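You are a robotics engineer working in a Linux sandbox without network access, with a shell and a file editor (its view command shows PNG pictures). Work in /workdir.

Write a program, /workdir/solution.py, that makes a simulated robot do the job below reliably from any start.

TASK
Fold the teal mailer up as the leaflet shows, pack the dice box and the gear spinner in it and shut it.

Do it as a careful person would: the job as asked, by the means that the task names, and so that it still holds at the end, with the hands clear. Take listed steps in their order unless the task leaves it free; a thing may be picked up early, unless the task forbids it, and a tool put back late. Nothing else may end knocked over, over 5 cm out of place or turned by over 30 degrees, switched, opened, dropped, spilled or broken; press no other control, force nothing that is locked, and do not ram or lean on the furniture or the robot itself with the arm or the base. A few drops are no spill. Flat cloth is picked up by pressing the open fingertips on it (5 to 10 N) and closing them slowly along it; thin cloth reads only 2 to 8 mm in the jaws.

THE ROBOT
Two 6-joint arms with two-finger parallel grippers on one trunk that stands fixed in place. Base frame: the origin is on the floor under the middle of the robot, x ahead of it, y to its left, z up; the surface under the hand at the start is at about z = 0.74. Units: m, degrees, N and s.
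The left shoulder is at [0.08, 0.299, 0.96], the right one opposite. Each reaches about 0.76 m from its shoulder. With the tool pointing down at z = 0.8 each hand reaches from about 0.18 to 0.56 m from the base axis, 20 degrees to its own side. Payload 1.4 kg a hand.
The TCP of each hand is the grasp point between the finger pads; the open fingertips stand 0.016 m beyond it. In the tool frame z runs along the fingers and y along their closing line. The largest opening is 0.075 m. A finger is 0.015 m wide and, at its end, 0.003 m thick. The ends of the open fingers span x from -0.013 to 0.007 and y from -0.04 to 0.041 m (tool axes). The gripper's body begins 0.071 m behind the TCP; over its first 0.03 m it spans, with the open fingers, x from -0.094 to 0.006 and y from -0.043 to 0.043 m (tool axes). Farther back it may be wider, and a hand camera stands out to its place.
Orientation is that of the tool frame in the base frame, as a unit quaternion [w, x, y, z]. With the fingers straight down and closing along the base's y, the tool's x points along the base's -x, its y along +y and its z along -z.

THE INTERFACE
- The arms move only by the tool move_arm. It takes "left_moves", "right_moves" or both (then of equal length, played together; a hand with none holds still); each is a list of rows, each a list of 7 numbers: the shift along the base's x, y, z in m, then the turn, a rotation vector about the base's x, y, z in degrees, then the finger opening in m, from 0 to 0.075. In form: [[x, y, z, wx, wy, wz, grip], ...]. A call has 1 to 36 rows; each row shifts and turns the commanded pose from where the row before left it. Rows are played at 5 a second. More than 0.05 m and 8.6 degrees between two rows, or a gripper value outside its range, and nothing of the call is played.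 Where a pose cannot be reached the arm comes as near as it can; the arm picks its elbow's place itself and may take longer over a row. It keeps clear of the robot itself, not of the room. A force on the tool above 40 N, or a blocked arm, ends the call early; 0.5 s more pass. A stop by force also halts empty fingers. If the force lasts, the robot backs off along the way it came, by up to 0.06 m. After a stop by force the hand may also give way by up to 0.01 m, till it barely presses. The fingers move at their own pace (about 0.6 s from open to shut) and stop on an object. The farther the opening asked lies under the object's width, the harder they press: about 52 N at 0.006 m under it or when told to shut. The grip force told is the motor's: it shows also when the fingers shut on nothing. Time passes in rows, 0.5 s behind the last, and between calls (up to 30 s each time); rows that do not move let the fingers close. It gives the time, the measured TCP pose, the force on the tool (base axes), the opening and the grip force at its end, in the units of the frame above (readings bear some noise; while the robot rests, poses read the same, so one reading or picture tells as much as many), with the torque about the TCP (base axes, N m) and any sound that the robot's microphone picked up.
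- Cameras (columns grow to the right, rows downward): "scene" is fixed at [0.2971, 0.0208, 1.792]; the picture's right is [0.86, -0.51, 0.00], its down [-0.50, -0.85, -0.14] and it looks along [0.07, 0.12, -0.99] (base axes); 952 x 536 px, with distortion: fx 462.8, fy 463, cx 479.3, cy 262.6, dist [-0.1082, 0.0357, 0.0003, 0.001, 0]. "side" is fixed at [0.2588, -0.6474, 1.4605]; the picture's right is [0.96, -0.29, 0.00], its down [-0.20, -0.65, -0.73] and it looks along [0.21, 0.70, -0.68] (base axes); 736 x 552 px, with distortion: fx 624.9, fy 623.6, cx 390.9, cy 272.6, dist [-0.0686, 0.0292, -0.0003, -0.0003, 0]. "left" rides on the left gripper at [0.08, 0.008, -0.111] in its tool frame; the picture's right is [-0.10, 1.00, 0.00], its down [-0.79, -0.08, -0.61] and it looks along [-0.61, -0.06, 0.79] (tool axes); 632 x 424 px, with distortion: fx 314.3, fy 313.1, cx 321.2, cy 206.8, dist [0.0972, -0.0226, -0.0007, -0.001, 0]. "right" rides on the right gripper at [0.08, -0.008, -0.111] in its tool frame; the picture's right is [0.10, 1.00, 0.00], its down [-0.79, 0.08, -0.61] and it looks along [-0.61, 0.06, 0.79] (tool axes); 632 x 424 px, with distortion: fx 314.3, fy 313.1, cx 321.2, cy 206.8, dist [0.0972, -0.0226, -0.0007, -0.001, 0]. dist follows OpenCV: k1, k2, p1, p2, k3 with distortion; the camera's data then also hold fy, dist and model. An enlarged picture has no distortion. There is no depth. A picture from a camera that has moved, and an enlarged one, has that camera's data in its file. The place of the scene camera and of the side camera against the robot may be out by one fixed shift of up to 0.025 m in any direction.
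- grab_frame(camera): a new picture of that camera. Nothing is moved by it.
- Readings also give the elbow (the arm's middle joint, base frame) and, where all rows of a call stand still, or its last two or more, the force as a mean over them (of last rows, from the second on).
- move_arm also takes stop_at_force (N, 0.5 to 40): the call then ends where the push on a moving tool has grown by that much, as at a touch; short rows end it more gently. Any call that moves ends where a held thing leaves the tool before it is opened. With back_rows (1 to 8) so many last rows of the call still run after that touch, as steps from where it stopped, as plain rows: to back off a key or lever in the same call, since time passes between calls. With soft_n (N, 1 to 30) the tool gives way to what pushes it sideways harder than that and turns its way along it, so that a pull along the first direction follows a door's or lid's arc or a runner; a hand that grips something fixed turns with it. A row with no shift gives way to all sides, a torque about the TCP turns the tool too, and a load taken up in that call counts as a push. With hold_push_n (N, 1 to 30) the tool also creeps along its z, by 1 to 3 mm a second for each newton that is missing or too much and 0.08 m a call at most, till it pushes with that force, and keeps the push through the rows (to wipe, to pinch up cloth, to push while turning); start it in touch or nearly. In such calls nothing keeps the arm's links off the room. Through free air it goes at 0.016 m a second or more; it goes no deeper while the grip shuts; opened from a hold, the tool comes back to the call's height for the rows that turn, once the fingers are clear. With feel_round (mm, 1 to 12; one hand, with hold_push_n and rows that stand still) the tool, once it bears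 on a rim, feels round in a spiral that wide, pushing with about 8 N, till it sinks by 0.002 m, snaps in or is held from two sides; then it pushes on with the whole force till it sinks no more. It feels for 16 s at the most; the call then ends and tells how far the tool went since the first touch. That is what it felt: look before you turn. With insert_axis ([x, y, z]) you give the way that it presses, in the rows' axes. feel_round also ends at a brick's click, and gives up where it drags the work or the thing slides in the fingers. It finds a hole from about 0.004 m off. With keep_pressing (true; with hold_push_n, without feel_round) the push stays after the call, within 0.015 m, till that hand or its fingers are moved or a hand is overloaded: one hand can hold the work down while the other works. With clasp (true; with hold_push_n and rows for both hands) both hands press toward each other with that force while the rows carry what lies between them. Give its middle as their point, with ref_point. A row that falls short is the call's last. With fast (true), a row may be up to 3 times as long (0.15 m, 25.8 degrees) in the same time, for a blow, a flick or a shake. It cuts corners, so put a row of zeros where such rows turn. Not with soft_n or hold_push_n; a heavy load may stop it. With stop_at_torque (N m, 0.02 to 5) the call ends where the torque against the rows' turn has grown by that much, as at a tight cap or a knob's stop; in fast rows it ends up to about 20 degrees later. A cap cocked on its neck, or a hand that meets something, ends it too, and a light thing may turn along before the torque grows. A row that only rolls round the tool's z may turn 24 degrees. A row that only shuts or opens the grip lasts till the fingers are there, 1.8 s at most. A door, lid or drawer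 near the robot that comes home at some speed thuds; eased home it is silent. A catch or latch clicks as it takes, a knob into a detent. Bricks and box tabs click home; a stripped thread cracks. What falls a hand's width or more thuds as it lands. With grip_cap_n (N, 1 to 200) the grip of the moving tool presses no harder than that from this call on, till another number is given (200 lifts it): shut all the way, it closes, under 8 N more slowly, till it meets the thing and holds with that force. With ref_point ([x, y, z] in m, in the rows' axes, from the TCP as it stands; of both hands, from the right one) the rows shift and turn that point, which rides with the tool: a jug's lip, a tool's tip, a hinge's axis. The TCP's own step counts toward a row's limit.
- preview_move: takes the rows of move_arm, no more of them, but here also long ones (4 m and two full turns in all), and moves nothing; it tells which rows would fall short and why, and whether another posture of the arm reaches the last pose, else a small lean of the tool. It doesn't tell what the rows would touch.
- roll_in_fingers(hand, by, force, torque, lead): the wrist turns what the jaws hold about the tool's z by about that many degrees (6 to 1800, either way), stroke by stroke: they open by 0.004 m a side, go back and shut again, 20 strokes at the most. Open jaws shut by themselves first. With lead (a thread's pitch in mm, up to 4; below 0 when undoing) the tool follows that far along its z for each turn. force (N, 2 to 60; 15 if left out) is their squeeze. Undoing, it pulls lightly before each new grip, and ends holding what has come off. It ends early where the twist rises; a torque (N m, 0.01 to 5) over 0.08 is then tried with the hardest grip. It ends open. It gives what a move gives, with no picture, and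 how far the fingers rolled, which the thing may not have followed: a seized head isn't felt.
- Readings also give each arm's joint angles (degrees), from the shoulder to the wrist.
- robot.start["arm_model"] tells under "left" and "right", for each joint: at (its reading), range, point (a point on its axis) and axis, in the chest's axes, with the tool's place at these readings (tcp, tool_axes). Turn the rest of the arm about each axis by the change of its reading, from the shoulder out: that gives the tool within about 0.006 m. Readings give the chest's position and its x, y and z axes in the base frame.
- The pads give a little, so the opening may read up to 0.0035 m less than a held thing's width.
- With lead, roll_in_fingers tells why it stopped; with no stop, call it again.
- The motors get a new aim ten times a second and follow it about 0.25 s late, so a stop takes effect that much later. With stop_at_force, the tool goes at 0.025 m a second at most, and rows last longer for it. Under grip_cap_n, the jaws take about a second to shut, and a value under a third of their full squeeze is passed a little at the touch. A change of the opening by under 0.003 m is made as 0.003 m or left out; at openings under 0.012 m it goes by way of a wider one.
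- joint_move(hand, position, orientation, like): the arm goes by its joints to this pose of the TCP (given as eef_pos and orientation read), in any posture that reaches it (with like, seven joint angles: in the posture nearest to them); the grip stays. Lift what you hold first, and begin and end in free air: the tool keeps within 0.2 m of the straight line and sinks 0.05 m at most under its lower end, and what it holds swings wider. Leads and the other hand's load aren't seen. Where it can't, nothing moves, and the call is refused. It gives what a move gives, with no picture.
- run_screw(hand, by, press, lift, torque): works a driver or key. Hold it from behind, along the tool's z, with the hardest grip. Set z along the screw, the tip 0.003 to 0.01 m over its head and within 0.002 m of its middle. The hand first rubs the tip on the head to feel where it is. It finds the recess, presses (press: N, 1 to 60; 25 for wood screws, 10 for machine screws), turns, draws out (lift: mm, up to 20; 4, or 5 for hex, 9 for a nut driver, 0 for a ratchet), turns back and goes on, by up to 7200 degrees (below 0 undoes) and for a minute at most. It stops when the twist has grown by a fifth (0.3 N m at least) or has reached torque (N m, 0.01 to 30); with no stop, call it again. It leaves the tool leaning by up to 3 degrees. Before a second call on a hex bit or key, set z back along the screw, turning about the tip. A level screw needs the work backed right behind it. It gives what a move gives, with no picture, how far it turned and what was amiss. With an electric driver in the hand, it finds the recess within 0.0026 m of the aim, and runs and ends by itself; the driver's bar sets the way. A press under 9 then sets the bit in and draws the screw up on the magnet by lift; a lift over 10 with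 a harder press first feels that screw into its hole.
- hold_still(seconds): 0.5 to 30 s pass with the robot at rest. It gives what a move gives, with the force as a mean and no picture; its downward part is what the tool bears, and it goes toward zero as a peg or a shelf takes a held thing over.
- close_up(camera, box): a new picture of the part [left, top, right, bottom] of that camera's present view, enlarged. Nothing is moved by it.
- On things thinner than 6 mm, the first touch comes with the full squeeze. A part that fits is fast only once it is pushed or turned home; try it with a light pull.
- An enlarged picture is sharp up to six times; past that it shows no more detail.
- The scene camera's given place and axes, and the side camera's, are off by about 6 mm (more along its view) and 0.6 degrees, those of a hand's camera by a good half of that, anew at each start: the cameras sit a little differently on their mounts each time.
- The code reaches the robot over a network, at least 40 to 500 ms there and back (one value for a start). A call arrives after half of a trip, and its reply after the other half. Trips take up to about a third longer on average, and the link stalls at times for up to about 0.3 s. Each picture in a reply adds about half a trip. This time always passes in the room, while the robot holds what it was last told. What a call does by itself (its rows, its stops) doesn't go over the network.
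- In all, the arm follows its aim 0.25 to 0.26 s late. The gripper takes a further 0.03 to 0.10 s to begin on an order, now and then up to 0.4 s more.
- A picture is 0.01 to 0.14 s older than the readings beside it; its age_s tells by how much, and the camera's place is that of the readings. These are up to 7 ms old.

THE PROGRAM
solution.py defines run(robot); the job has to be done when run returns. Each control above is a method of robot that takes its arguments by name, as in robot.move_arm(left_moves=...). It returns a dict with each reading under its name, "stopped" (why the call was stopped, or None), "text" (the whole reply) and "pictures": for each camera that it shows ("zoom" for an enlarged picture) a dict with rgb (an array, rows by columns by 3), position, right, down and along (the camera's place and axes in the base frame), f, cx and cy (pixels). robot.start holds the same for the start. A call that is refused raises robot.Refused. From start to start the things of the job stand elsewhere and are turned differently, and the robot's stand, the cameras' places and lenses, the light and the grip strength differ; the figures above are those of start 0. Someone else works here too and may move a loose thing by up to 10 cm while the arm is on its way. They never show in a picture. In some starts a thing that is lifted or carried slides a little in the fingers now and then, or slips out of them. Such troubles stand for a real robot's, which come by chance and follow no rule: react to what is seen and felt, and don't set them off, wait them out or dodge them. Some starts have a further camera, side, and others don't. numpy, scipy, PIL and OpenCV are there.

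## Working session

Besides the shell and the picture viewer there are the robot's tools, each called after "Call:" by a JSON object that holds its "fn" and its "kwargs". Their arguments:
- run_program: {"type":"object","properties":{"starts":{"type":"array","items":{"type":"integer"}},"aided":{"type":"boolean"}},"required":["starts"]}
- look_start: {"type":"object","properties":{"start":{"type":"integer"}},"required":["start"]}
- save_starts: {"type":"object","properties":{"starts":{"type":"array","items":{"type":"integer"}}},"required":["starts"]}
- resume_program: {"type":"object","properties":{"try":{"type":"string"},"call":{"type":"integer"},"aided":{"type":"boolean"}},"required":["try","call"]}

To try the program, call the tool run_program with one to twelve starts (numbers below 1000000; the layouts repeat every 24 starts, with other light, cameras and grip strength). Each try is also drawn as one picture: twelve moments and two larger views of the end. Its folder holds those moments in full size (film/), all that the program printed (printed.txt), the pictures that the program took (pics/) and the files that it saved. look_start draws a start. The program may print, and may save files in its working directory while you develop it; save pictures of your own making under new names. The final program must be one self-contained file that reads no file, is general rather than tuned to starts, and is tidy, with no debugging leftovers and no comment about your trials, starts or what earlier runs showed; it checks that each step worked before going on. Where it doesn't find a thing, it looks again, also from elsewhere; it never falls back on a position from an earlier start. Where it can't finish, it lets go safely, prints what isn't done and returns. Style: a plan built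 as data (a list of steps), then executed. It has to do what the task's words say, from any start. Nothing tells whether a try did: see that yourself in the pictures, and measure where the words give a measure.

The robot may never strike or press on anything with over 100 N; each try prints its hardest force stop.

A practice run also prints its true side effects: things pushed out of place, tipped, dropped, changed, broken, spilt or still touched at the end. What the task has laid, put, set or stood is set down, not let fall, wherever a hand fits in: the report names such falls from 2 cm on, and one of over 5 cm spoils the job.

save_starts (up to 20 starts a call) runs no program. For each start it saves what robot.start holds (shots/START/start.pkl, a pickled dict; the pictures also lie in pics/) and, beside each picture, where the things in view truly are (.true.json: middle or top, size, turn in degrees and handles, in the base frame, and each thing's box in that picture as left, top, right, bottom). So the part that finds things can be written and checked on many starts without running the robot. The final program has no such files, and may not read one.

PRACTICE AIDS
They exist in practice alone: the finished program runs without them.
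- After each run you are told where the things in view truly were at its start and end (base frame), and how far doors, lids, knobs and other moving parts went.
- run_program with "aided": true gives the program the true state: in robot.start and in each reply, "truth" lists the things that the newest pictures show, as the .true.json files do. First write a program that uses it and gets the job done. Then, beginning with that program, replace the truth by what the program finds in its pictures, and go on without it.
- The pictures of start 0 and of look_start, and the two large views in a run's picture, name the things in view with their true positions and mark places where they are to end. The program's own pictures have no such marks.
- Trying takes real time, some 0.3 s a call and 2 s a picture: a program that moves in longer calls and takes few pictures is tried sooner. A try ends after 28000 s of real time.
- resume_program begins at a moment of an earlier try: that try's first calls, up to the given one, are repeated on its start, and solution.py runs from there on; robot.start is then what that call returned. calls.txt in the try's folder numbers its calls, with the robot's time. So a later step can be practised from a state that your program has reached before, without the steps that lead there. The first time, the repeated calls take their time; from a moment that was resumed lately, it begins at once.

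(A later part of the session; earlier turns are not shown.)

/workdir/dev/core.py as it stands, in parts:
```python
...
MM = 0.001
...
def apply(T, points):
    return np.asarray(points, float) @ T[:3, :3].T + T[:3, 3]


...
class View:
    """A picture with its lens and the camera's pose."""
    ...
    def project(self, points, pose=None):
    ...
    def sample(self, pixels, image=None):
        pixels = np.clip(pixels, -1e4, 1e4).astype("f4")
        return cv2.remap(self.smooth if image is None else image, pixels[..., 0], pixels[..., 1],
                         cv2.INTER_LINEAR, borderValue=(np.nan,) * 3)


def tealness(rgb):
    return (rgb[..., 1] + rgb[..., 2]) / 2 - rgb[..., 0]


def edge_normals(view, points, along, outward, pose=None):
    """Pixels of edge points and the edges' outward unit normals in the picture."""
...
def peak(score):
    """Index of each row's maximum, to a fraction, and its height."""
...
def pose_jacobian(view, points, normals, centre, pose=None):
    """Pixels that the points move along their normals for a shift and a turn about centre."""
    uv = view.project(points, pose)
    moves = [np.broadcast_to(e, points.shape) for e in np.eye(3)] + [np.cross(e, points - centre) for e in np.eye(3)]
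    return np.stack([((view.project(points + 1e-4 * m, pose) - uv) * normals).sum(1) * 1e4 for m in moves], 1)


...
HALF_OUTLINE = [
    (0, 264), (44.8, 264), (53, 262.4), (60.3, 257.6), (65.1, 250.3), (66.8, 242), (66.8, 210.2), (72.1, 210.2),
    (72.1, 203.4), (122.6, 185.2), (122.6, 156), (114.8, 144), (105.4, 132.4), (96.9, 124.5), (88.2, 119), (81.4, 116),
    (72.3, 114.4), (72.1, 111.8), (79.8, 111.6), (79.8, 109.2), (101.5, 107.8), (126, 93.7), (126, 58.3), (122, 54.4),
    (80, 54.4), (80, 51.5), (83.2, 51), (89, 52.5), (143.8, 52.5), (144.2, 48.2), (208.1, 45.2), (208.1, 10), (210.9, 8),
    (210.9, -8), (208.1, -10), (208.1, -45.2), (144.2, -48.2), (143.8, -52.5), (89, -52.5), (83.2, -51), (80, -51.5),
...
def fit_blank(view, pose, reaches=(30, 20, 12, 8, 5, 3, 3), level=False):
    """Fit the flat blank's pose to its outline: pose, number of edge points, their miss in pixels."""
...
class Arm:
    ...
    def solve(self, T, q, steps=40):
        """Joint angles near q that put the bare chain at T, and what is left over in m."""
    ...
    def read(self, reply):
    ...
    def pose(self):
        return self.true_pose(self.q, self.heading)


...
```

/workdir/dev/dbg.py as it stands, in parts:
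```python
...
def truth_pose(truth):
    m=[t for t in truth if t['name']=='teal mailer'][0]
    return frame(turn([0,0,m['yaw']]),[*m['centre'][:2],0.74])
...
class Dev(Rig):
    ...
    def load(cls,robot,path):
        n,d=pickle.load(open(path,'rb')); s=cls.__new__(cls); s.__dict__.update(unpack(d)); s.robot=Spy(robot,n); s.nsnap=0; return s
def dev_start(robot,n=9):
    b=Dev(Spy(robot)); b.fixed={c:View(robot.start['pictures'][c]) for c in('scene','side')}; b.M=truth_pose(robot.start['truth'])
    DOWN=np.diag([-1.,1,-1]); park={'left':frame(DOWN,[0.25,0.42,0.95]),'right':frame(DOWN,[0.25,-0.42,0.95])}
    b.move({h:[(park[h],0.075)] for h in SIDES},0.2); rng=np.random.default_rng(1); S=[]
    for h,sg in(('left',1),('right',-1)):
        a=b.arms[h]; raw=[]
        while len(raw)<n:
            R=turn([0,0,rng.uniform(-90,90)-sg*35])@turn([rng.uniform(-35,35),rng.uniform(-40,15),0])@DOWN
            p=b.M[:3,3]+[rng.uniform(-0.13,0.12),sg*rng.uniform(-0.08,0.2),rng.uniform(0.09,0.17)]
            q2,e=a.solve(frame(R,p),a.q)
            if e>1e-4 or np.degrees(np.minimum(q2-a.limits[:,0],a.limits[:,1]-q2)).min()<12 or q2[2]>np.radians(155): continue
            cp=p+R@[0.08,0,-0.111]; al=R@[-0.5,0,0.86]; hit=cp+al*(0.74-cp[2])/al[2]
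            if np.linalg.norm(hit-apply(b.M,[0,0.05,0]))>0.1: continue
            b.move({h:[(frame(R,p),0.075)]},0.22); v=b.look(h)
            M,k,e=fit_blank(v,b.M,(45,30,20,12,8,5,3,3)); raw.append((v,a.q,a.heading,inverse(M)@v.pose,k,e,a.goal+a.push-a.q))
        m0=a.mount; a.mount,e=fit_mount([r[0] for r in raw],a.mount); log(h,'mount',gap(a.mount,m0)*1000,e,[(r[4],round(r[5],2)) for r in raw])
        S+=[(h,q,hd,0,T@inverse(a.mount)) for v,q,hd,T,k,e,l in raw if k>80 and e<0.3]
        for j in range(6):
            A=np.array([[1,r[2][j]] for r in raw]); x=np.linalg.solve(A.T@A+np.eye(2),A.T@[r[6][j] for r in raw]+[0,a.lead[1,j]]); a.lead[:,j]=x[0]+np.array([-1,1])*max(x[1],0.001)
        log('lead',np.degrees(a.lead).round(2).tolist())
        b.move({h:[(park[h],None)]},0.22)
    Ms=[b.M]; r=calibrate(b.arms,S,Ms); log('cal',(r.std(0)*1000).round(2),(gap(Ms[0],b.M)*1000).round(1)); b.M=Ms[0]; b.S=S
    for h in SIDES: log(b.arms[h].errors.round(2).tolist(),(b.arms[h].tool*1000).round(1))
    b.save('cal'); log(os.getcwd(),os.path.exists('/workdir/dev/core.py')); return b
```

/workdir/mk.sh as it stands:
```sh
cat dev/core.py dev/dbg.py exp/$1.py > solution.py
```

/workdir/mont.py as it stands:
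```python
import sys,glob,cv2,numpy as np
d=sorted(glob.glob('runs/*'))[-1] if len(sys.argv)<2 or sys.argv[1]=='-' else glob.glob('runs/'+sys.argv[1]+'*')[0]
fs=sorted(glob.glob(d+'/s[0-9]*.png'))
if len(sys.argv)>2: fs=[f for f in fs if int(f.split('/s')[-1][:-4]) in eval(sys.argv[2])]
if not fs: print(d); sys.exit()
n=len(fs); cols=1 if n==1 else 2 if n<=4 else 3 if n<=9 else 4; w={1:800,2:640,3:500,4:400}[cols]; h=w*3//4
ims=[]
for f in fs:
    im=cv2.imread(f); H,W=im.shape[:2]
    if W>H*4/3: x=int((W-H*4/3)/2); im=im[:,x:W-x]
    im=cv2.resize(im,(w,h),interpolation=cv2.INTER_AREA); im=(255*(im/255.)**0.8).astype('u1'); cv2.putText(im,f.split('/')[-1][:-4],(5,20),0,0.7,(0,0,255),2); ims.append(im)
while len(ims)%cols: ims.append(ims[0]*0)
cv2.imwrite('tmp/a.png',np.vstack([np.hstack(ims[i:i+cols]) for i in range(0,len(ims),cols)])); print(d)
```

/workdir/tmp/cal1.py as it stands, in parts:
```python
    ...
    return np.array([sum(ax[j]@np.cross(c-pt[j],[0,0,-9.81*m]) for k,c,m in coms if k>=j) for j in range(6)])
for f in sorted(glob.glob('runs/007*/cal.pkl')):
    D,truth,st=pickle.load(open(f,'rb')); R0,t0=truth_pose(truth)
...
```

Call:
{"fn": "run_program", "kwargs": {"starts": [22], "aided": true}}

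```text
start 22: the program ran to its end; ended at 79 s after 66 calls; force stops 0; side effects: order box is still touched; picture: runs/009_start22/film.png
truly, at the start (base frame, m): teal mailer middle [0.38, 0.037, 0.741], turned -85.0 degrees; dice box middle [0.351, -0.26, 0.749], turned 95.0 degrees; teal mailer inside top [0.384, 0.037, 0.743], turned -85.0 degrees; gear spinner middle [0.537, 0.261, 0.748], turned 26.0 degrees; teal mailer right inner wall middle [0.397, -0.143, 0.741], turned to -0.0 degrees (shut 90.0, open 0.0); teal mailer right wall top middle [0.394, -0.11, 0.741], turned to -0.0 degrees (shut 90.0, open 0.0); teal mailer right outer wall middle [0.391, -0.076, 0.741], turned to -0.0 degrees (shut 90.0, open 0.0); teal mailer right front ear middle [0.309, -0.072, 0.741], turned to -0.0 degrees (shut 90.0, open 0.0); teal mailer right back ear middle [0.47, -0.058, 0.741], turned to 0.0 degrees (shut 90.0, open 0.0); teal mailer front wall middle [0.299, 0.03, 0.741], turned to 0.0 degrees (shut 90.0, open 0.0); teal mailer right lid wing middle [0.551, -0.042, 0.741], turned to 0.0 degrees (shut 90.0, open 0.0); teal mailer back wall middle [0.462, 0.045, 0.741], turned to -0.0 degrees (shut 90.0, open 0.0); teal mailer lid middle [0.542, 0.052, 0.741], turned to -0.0 degrees (shut 90.0, open 0.0); teal mailer left inner wall middle [0.364, 0.217, 0.741], turned to -0.0 degrees (shut 90.0, open 0.0); teal mailer left front ear middle [0.291, 0.132, 0.741], turned to -0.0 degrees (shut 90.0, open 0.0); teal mailer left outer wall middle [0.37, 0.151, 0.741], turned to -0.0 degrees (shut 90.0, open 0.0)
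truly, at the end (base frame, m): teal mailer middle [0.38, 0.037, 0.741], turned -85.0 degrees; dice box middle [0.351, -0.26, 0.749], turned 95.0 degrees; teal mailer inside top [0.384, 0.037, 0.743], turned -85.0 degrees; gear spinner middle [0.537, 0.261, 0.748], turned 26.0 degrees; teal mailer right wall top middle [0.394, -0.11, 0.742], turned to -0.0 degrees (shut 90.0, open 0.0); teal mailer left outer wall middle [0.37, 0.151, 0.741], turned to 0.0 degrees (shut 90.0, open 0.0); teal mailer right inner wall middle [0.397, -0.143, 0.741], turned to 0.0 degrees (shut 90.0, open 0.0); teal mailer right outer wall middle [0.391, -0.077, 0.742], turned to 0.0 degrees (shut 90.0, open 0.0); teal mailer front wall middle [0.299, 0.03, 0.741], turned to 0.0 degrees (shut 90.0, open 0.0); teal mailer left front ear middle [0.291, 0.132, 0.741], turned to 0.0 degrees (shut 90.0, open 0.0); teal mailer back wall middle [0.462, 0.045, 0.741], turned to 0.0 degrees (shut 90.0, open 0.0); teal mailer left back ear middle [0.451, 0.146, 0.741], turned to 0.0 degrees (shut 90.0, open 0.0); teal mailer left wall top middle [0.367, 0.184, 0.741], turned to -0.0 degrees (shut 90.0, open 0.0); teal mailer right back ear middle [0.47, -0.058, 0.741], turned to -0.0 degrees (shut 90.0, open 0.0); teal mailer right front ear middle [0.309, -0.072, 0.742], turned to -0.0 degrees (shut 90.0, open 0.0); teal mailer left inner wall middle [0.364, 0.217, 0.741], turned to -0.0 degrees (shut 90.0, open 0.0)
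truly, parts that move: teal mailer right inner wall turns from 90 (shut) to 0 (open) degrees: -0 at the start, -0 to -0 on the way, 0 at the end; teal mailer right wall top turns from 90 (shut) to 0 (open) degrees: -0 at the start, -0 to -0 on the way, -0 at the end; teal mailer right outer wall turns from 90 (shut) to 0 (open) degrees: -0 at the start, -0 to -0 on the way, 0 at the end; teal mailer right front ear turns from 90 (shut) to 0 (open) degrees: -0 at the start, -0 to -0 on the way, -0 at the end; teal mailer right back ear turns from 90 (shut) to 0 (open) degrees: 0 at the start, 0 to 0 on the way, -0 at the end; teal mailer front wall turns from 90 (shut) to 0 (open) degrees: 0 at the start, 0 to 0 on the way, 0 at the end; teal mailer right lid wing turns from 90 (shut) to 0 (open) degrees: 0 at the start, 0 to 0 on the way, 0 at the end; teal mailer back wall turns from 90 (shut) to 0 (open) degrees: -0 at the start, -0 to -0 on the way, 0 at the end
```

```bash
cd /workdir; d=$(python3 mont.py); tail -n +8 $d/log.txt | cut -c1-260 | sed 's/| 380,37,0 y-85 t0//'
```

```text
CHECKPOINT cal call 39
/workdir/runs/009_start22 True
40 hover l at [-44.5  -0.8  11.5] err [ 0.6 -0.7  1.6] F [-1. -1.  1.] w 0.0  
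40 hover r at [217.4  23.1  10.4] err [-0.6 -1.7  0.5] F [1. 0. 1.] w 75.0  
43 hover l at [-45.   -0.4   7.7] err [-0.5  0.3 -2. ] F [-1. -0. -0.] w 0.0  
43 hover r at [217.5  23.1   9.6] err [ 0.7 -1.4  0.3] F [-0.  3. -2.] w 75.0  
44 7 l at [-44.4   1.    6.1] err [-0.   1.4 -1.2] F [-0. -1.  0.] w 0.0  
44 7 r at [217.5  22.2   7.7] err [-0.5 -2.9  0.4] F [-0.  0. -0.] w 75.0  
45 4 l at [-45.7  -0.9   1.7] err [-1.2 -0.5 -2.3] F [-0.  0.  1.] w 0.0  
45 4 r at [217.5  22.3   4.5] err [-0.5 -2.9  0.2] F [-0. -0.  1.] w 75.0  
46 1 l at [-45.2  -0.4   0.3] err [-0.2 -0.4 -0.7] F [0. 0. 1.] w 0.0  
46 1 r at [217.5  22.3   1.3] err [-0.5 -2.7  0.3] F [-0.  0.  1.] w 75.0  
47 -2 l at [-45.4  -0.7  -0.3] err [-0.4 -0.7  1.7] F [0. 0. 3.] w 0.0  
47 -2 r at [218.3  21.5  -1.8] err [ 0.3 -3.5  0.2] F [-1. -0. -0.] w 75.0  
48 -6 l at [-45.2  -0.4  -0.4] err [-0.2 -0.4  5.6] F [-0.  0.  5.] w 0.0  
48 -6 r at [218.3  21.2  -4.5] err [ 0.3 -3.8  1.5] F [1. 0. 3.] w 74.8  
49 -12 l at [-45.7   0.   -0.4] err [-0.7 -0.  11.6] F [ 0. -1.  8.] w 0.0  
49 -12 r at [218.   21.6  -4.5] err [-0.  -3.4  7.5] F [-1.  0.  5.] w 74.8  
50 -20 l at [-45.7  -0.7  -1.2] err [-0.6 -0.8 18.8] F [-1.  0. 11.] w 0.0  
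50 -20 r at [218.2  21.2  -5.1] err [ 0.2 -3.8 14.9] F [ 1. -3.  8.] w 74.8  
51   snap 1  
52 -20 r at [217.6  21.6  -2.2] err [-1.3 -3.1  0.5] F [-1.  3. -1.] w 75.0  
53 212 r at [211.8  22.4  -0.7] err [-0.6 -2.7  1.3] F [ 1.  0. -1.] w 75.0  
54 208 r at [207.8  23.   -1.5] err [ 0.2 -2.   0.1] F [ 1. -0.  0.] w 75.0  
55 204 r at [205.1  25.4  -1.3] err [1.1 0.2 0.4] F [-0. -4.  1.] w 75.0  
56 200 r at [200.5  24.2  -1.4] err [ 0.4 -0.8  0.6] F [-0. -3.  1.] w 75.0  
57   snap 2  
58 (200, 2) r at [200.   22.5  -0.1] err [-0.  -2.4 -1.8] F [-1.  1. -1.] w 75.0  
59 (200, 6) r at [200.   22.3   2.9] err [-0.1 -2.3 -2.4] F [-0.  0. -1.] w 75.0  
60   snap 3  
61 (199, 10) r at [200.   22.3   7.8] err [ 1.  -2.7 -2.2] F [ 0.  0. -1.] w 75.0  
62 (198, 15) r at [198.3  23.4  12.3] err [ 0.3 -1.6 -2.7] F [ 0.  1. -0.] w 75.0  
63   snap 4  
64 (194, 25) r at [193.8  22.8  22.7] err [-0.2 -2.2 -2.3] F [ 1.  1. -1.] w 75.0  
65 (185, 35) r at [185.1  22.7  32.4] err [ 0.1 -2.3 -2.6] F [ 0.  1. -1.] w 75.0  
66   snap 5  
```

```bash
cd /workdir; cat > tmp/ba.py <<'E'
__name__='offline'
exec(open('dev/core.py').read()); exec(open('dev/dbg.py').read())
import json,glob
from scipy.optimize import least_squares
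V=[]
for run in sorted(glob.glob('runs/007*')):
    D,truth,st=pickle.load(open(run+'/cal.pkl','rb')); M0=truth_pose(truth)
    fs=[f for f in sorted(glob.glob(run+'/pics/*.png')) if ('left' in f or 'right' in f) and '/000' not in f]
    print(len(fs),len(D))
    for f in fs[::2]:
        c=json.load(open(f[:-3]+'json')); c['rgb']=np.array(Image.open(f).convert('RGB')); v=View(c)
        M,n,e=fit_blank(v,M0,(45,30,20,12,8,5,3,3))
        if n>120 and e<0.2: V.append([v,M])
print(len(V))
P0,A0,N0=[x.copy() for x in RIM]
def model(z):
    P=P0.copy(); w=1+z[2]*P0[:,1]; P[:,0]*=(1+z[0])/w; P[:,1]*=(1+z[1])/w; return P
z=np.array([0.003,0.008,0,0,0])
for it in range(3):
    RIM=(model(z),A0,N0); rows=[]; H=np.zeros((5,5)); g=np.zeros(5); acc=[]
    for x in V:
        v=x[0]; x[1],n,e=fit_blank(v,x[1],(3,3)); pose=x[1]
        teal=tealness(v.smooth); share=teal/(v.smooth.mean(2)+10); pts=apply(pose,RIM[0]); R=pose[:3,:3]
        uv,n=edge_normals(v,pts,A0@R.T,N0@R.T); steps=np.arange(-6,6.01,.5); line=uv[:,None]+steps[None,:,None]*n[:,None]
        value,part=v.sample(line,teal),v.sample(line,share)
        k,h=peak(np.nan_to_num(np.where((part[:,:-12]>0.25)&(part[:,12:]<-0.03),value[:,4:-8]-value[:,8:-4],-1),nan=-1)); miss=-3+.5*k
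        ok=(h>5)&(np.abs(miss)<1); J=pose_jacobian(v,pts,n,pose[:3,3])
        dn=lambda dP:((v.project(pts+dP@R.T)-uv)*n).sum(1)
        K=np.stack([dn(model(z+1e-4*e)-RIM[0])/1e-4 for e in np.eye(5)[:3]]+[np.ones(len(pts)),((v.pose[:3,3]-pts)*(N0@R.T)).sum(1).clip(0)/np.linalg.norm(v.pose[:3,3]-pts,axis=1)],1)
        J,K,m=J[ok],K[ok],miss[ok]-K[ok,3:]@z[3:]; Pj=np.eye(len(J))-J@np.linalg.pinv(J); H+=K.T@Pj@K; g+=K.T@Pj@m
        r=np.full(len(pts),np.nan); r[ok]=(Pj@m)/dn(N0*MM)[ok]; acc.append(r)
    H[1,1]+=1e14; d=np.linalg.solve(H,g); z=z+d; print(z,np.nanmedian(np.abs(acc)))
r=np.nanmedian(acc,0)
import itertools
for a,grp in itertools.groupby(range(len(P0)),key=lambda i:tuple(A0[i].round(3))):
    i=list(grp)
    if len(i)>2 and np.isfinite(r[i]).any() and abs(np.nanmean(r[i]))>0.1: print((P0[i[0],:2]*1000).round(0),(P0[i[-1],:2]*1000).round(0),np.nanmean(r[i]).round(2))
O=np.array(HALF_OUTLINE); w=1+z[2]*O[:,1]/1000; print([tuple(x) for x in np.c_[O[:,0]*(1+z[0])/w,O[:,1]*(1+z[1])/w].round(1).tolist()])
E
python3 tmp/ba.py 2>&1 | grep -v Warn
```

```text
72 72
72 72
69
[ 0.007   0.008  -0.0011 -0.0321  0.5424] 0.1764476370284607
[ 0.0074  0.008  -0.0015 -0.0362  0.5762] 0.13048263991439155
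[ 0.0073  0.008  -0.0017 -0.0364  0.5726] 0.13036903361229896
[129.  52.] [142.  52.] -0.13
[146.  48.] [206.  45.] 0.12
[206. -45.] [146. -48.] 0.16
[142. -52.] [129. -52.] -0.1
[126. -60.] [126. -92.] 0.12
[-126.  -92.] [-126.  -60.] 0.15
[-146.  -48.] [-206.  -45.] 0.13
[-142.   52.] [-129.   52.] -0.2
[-107.  134.] [-114.  142.] -0.15
[-67. 212.] [-67. 240.] -0.15
[(0.0, 266.2), (45.1, 266.2), (53.4, 264.6), (60.8, 259.8), (65.6, 252.4), (67.3, 244.0), (67.3, 212.0), (72.7, 212.0), (72.7, 205.1), (123.5, 186.7), (123.5, 157.3), (115.7, 145.2), (106.2, 133.5), (97.6, 125.5), (88.9, 120.0), (82.0, 117.0), (72.8, 115.3), (72.6, 112.7), (80.4, 112.5), (80.4, 110.1), (102.3, 108.7), (126.9, 94.5), (126.9, 58.8), (122.9, 54.8), (80.6, 54.8), (80.6, 51.9), (83.8, 51.4), (89.7, 52.9), (144.9, 52.9), (145.3, 48.6), (209.6, 45.6), (209.6, 10.1), (212.5, 8.1), (212.4, -8.1), (209.6, -10.1), (209.6, -45.6), (145.2, -48.6), (144.8, -52.9), (89.6, -52.9), (83.8, -51.4), (80.6, -51.9), (80.6, -54.8), (122.9, -54.8), (126.9, -58.8), (126.9, -94.4), (102.2, -108.6), (80.4, -110.1), (80.4, -112.2), (11.3, -112.2), (9.8, -107.1), (5.4, -102.6), (0.0, -101.2)]
```

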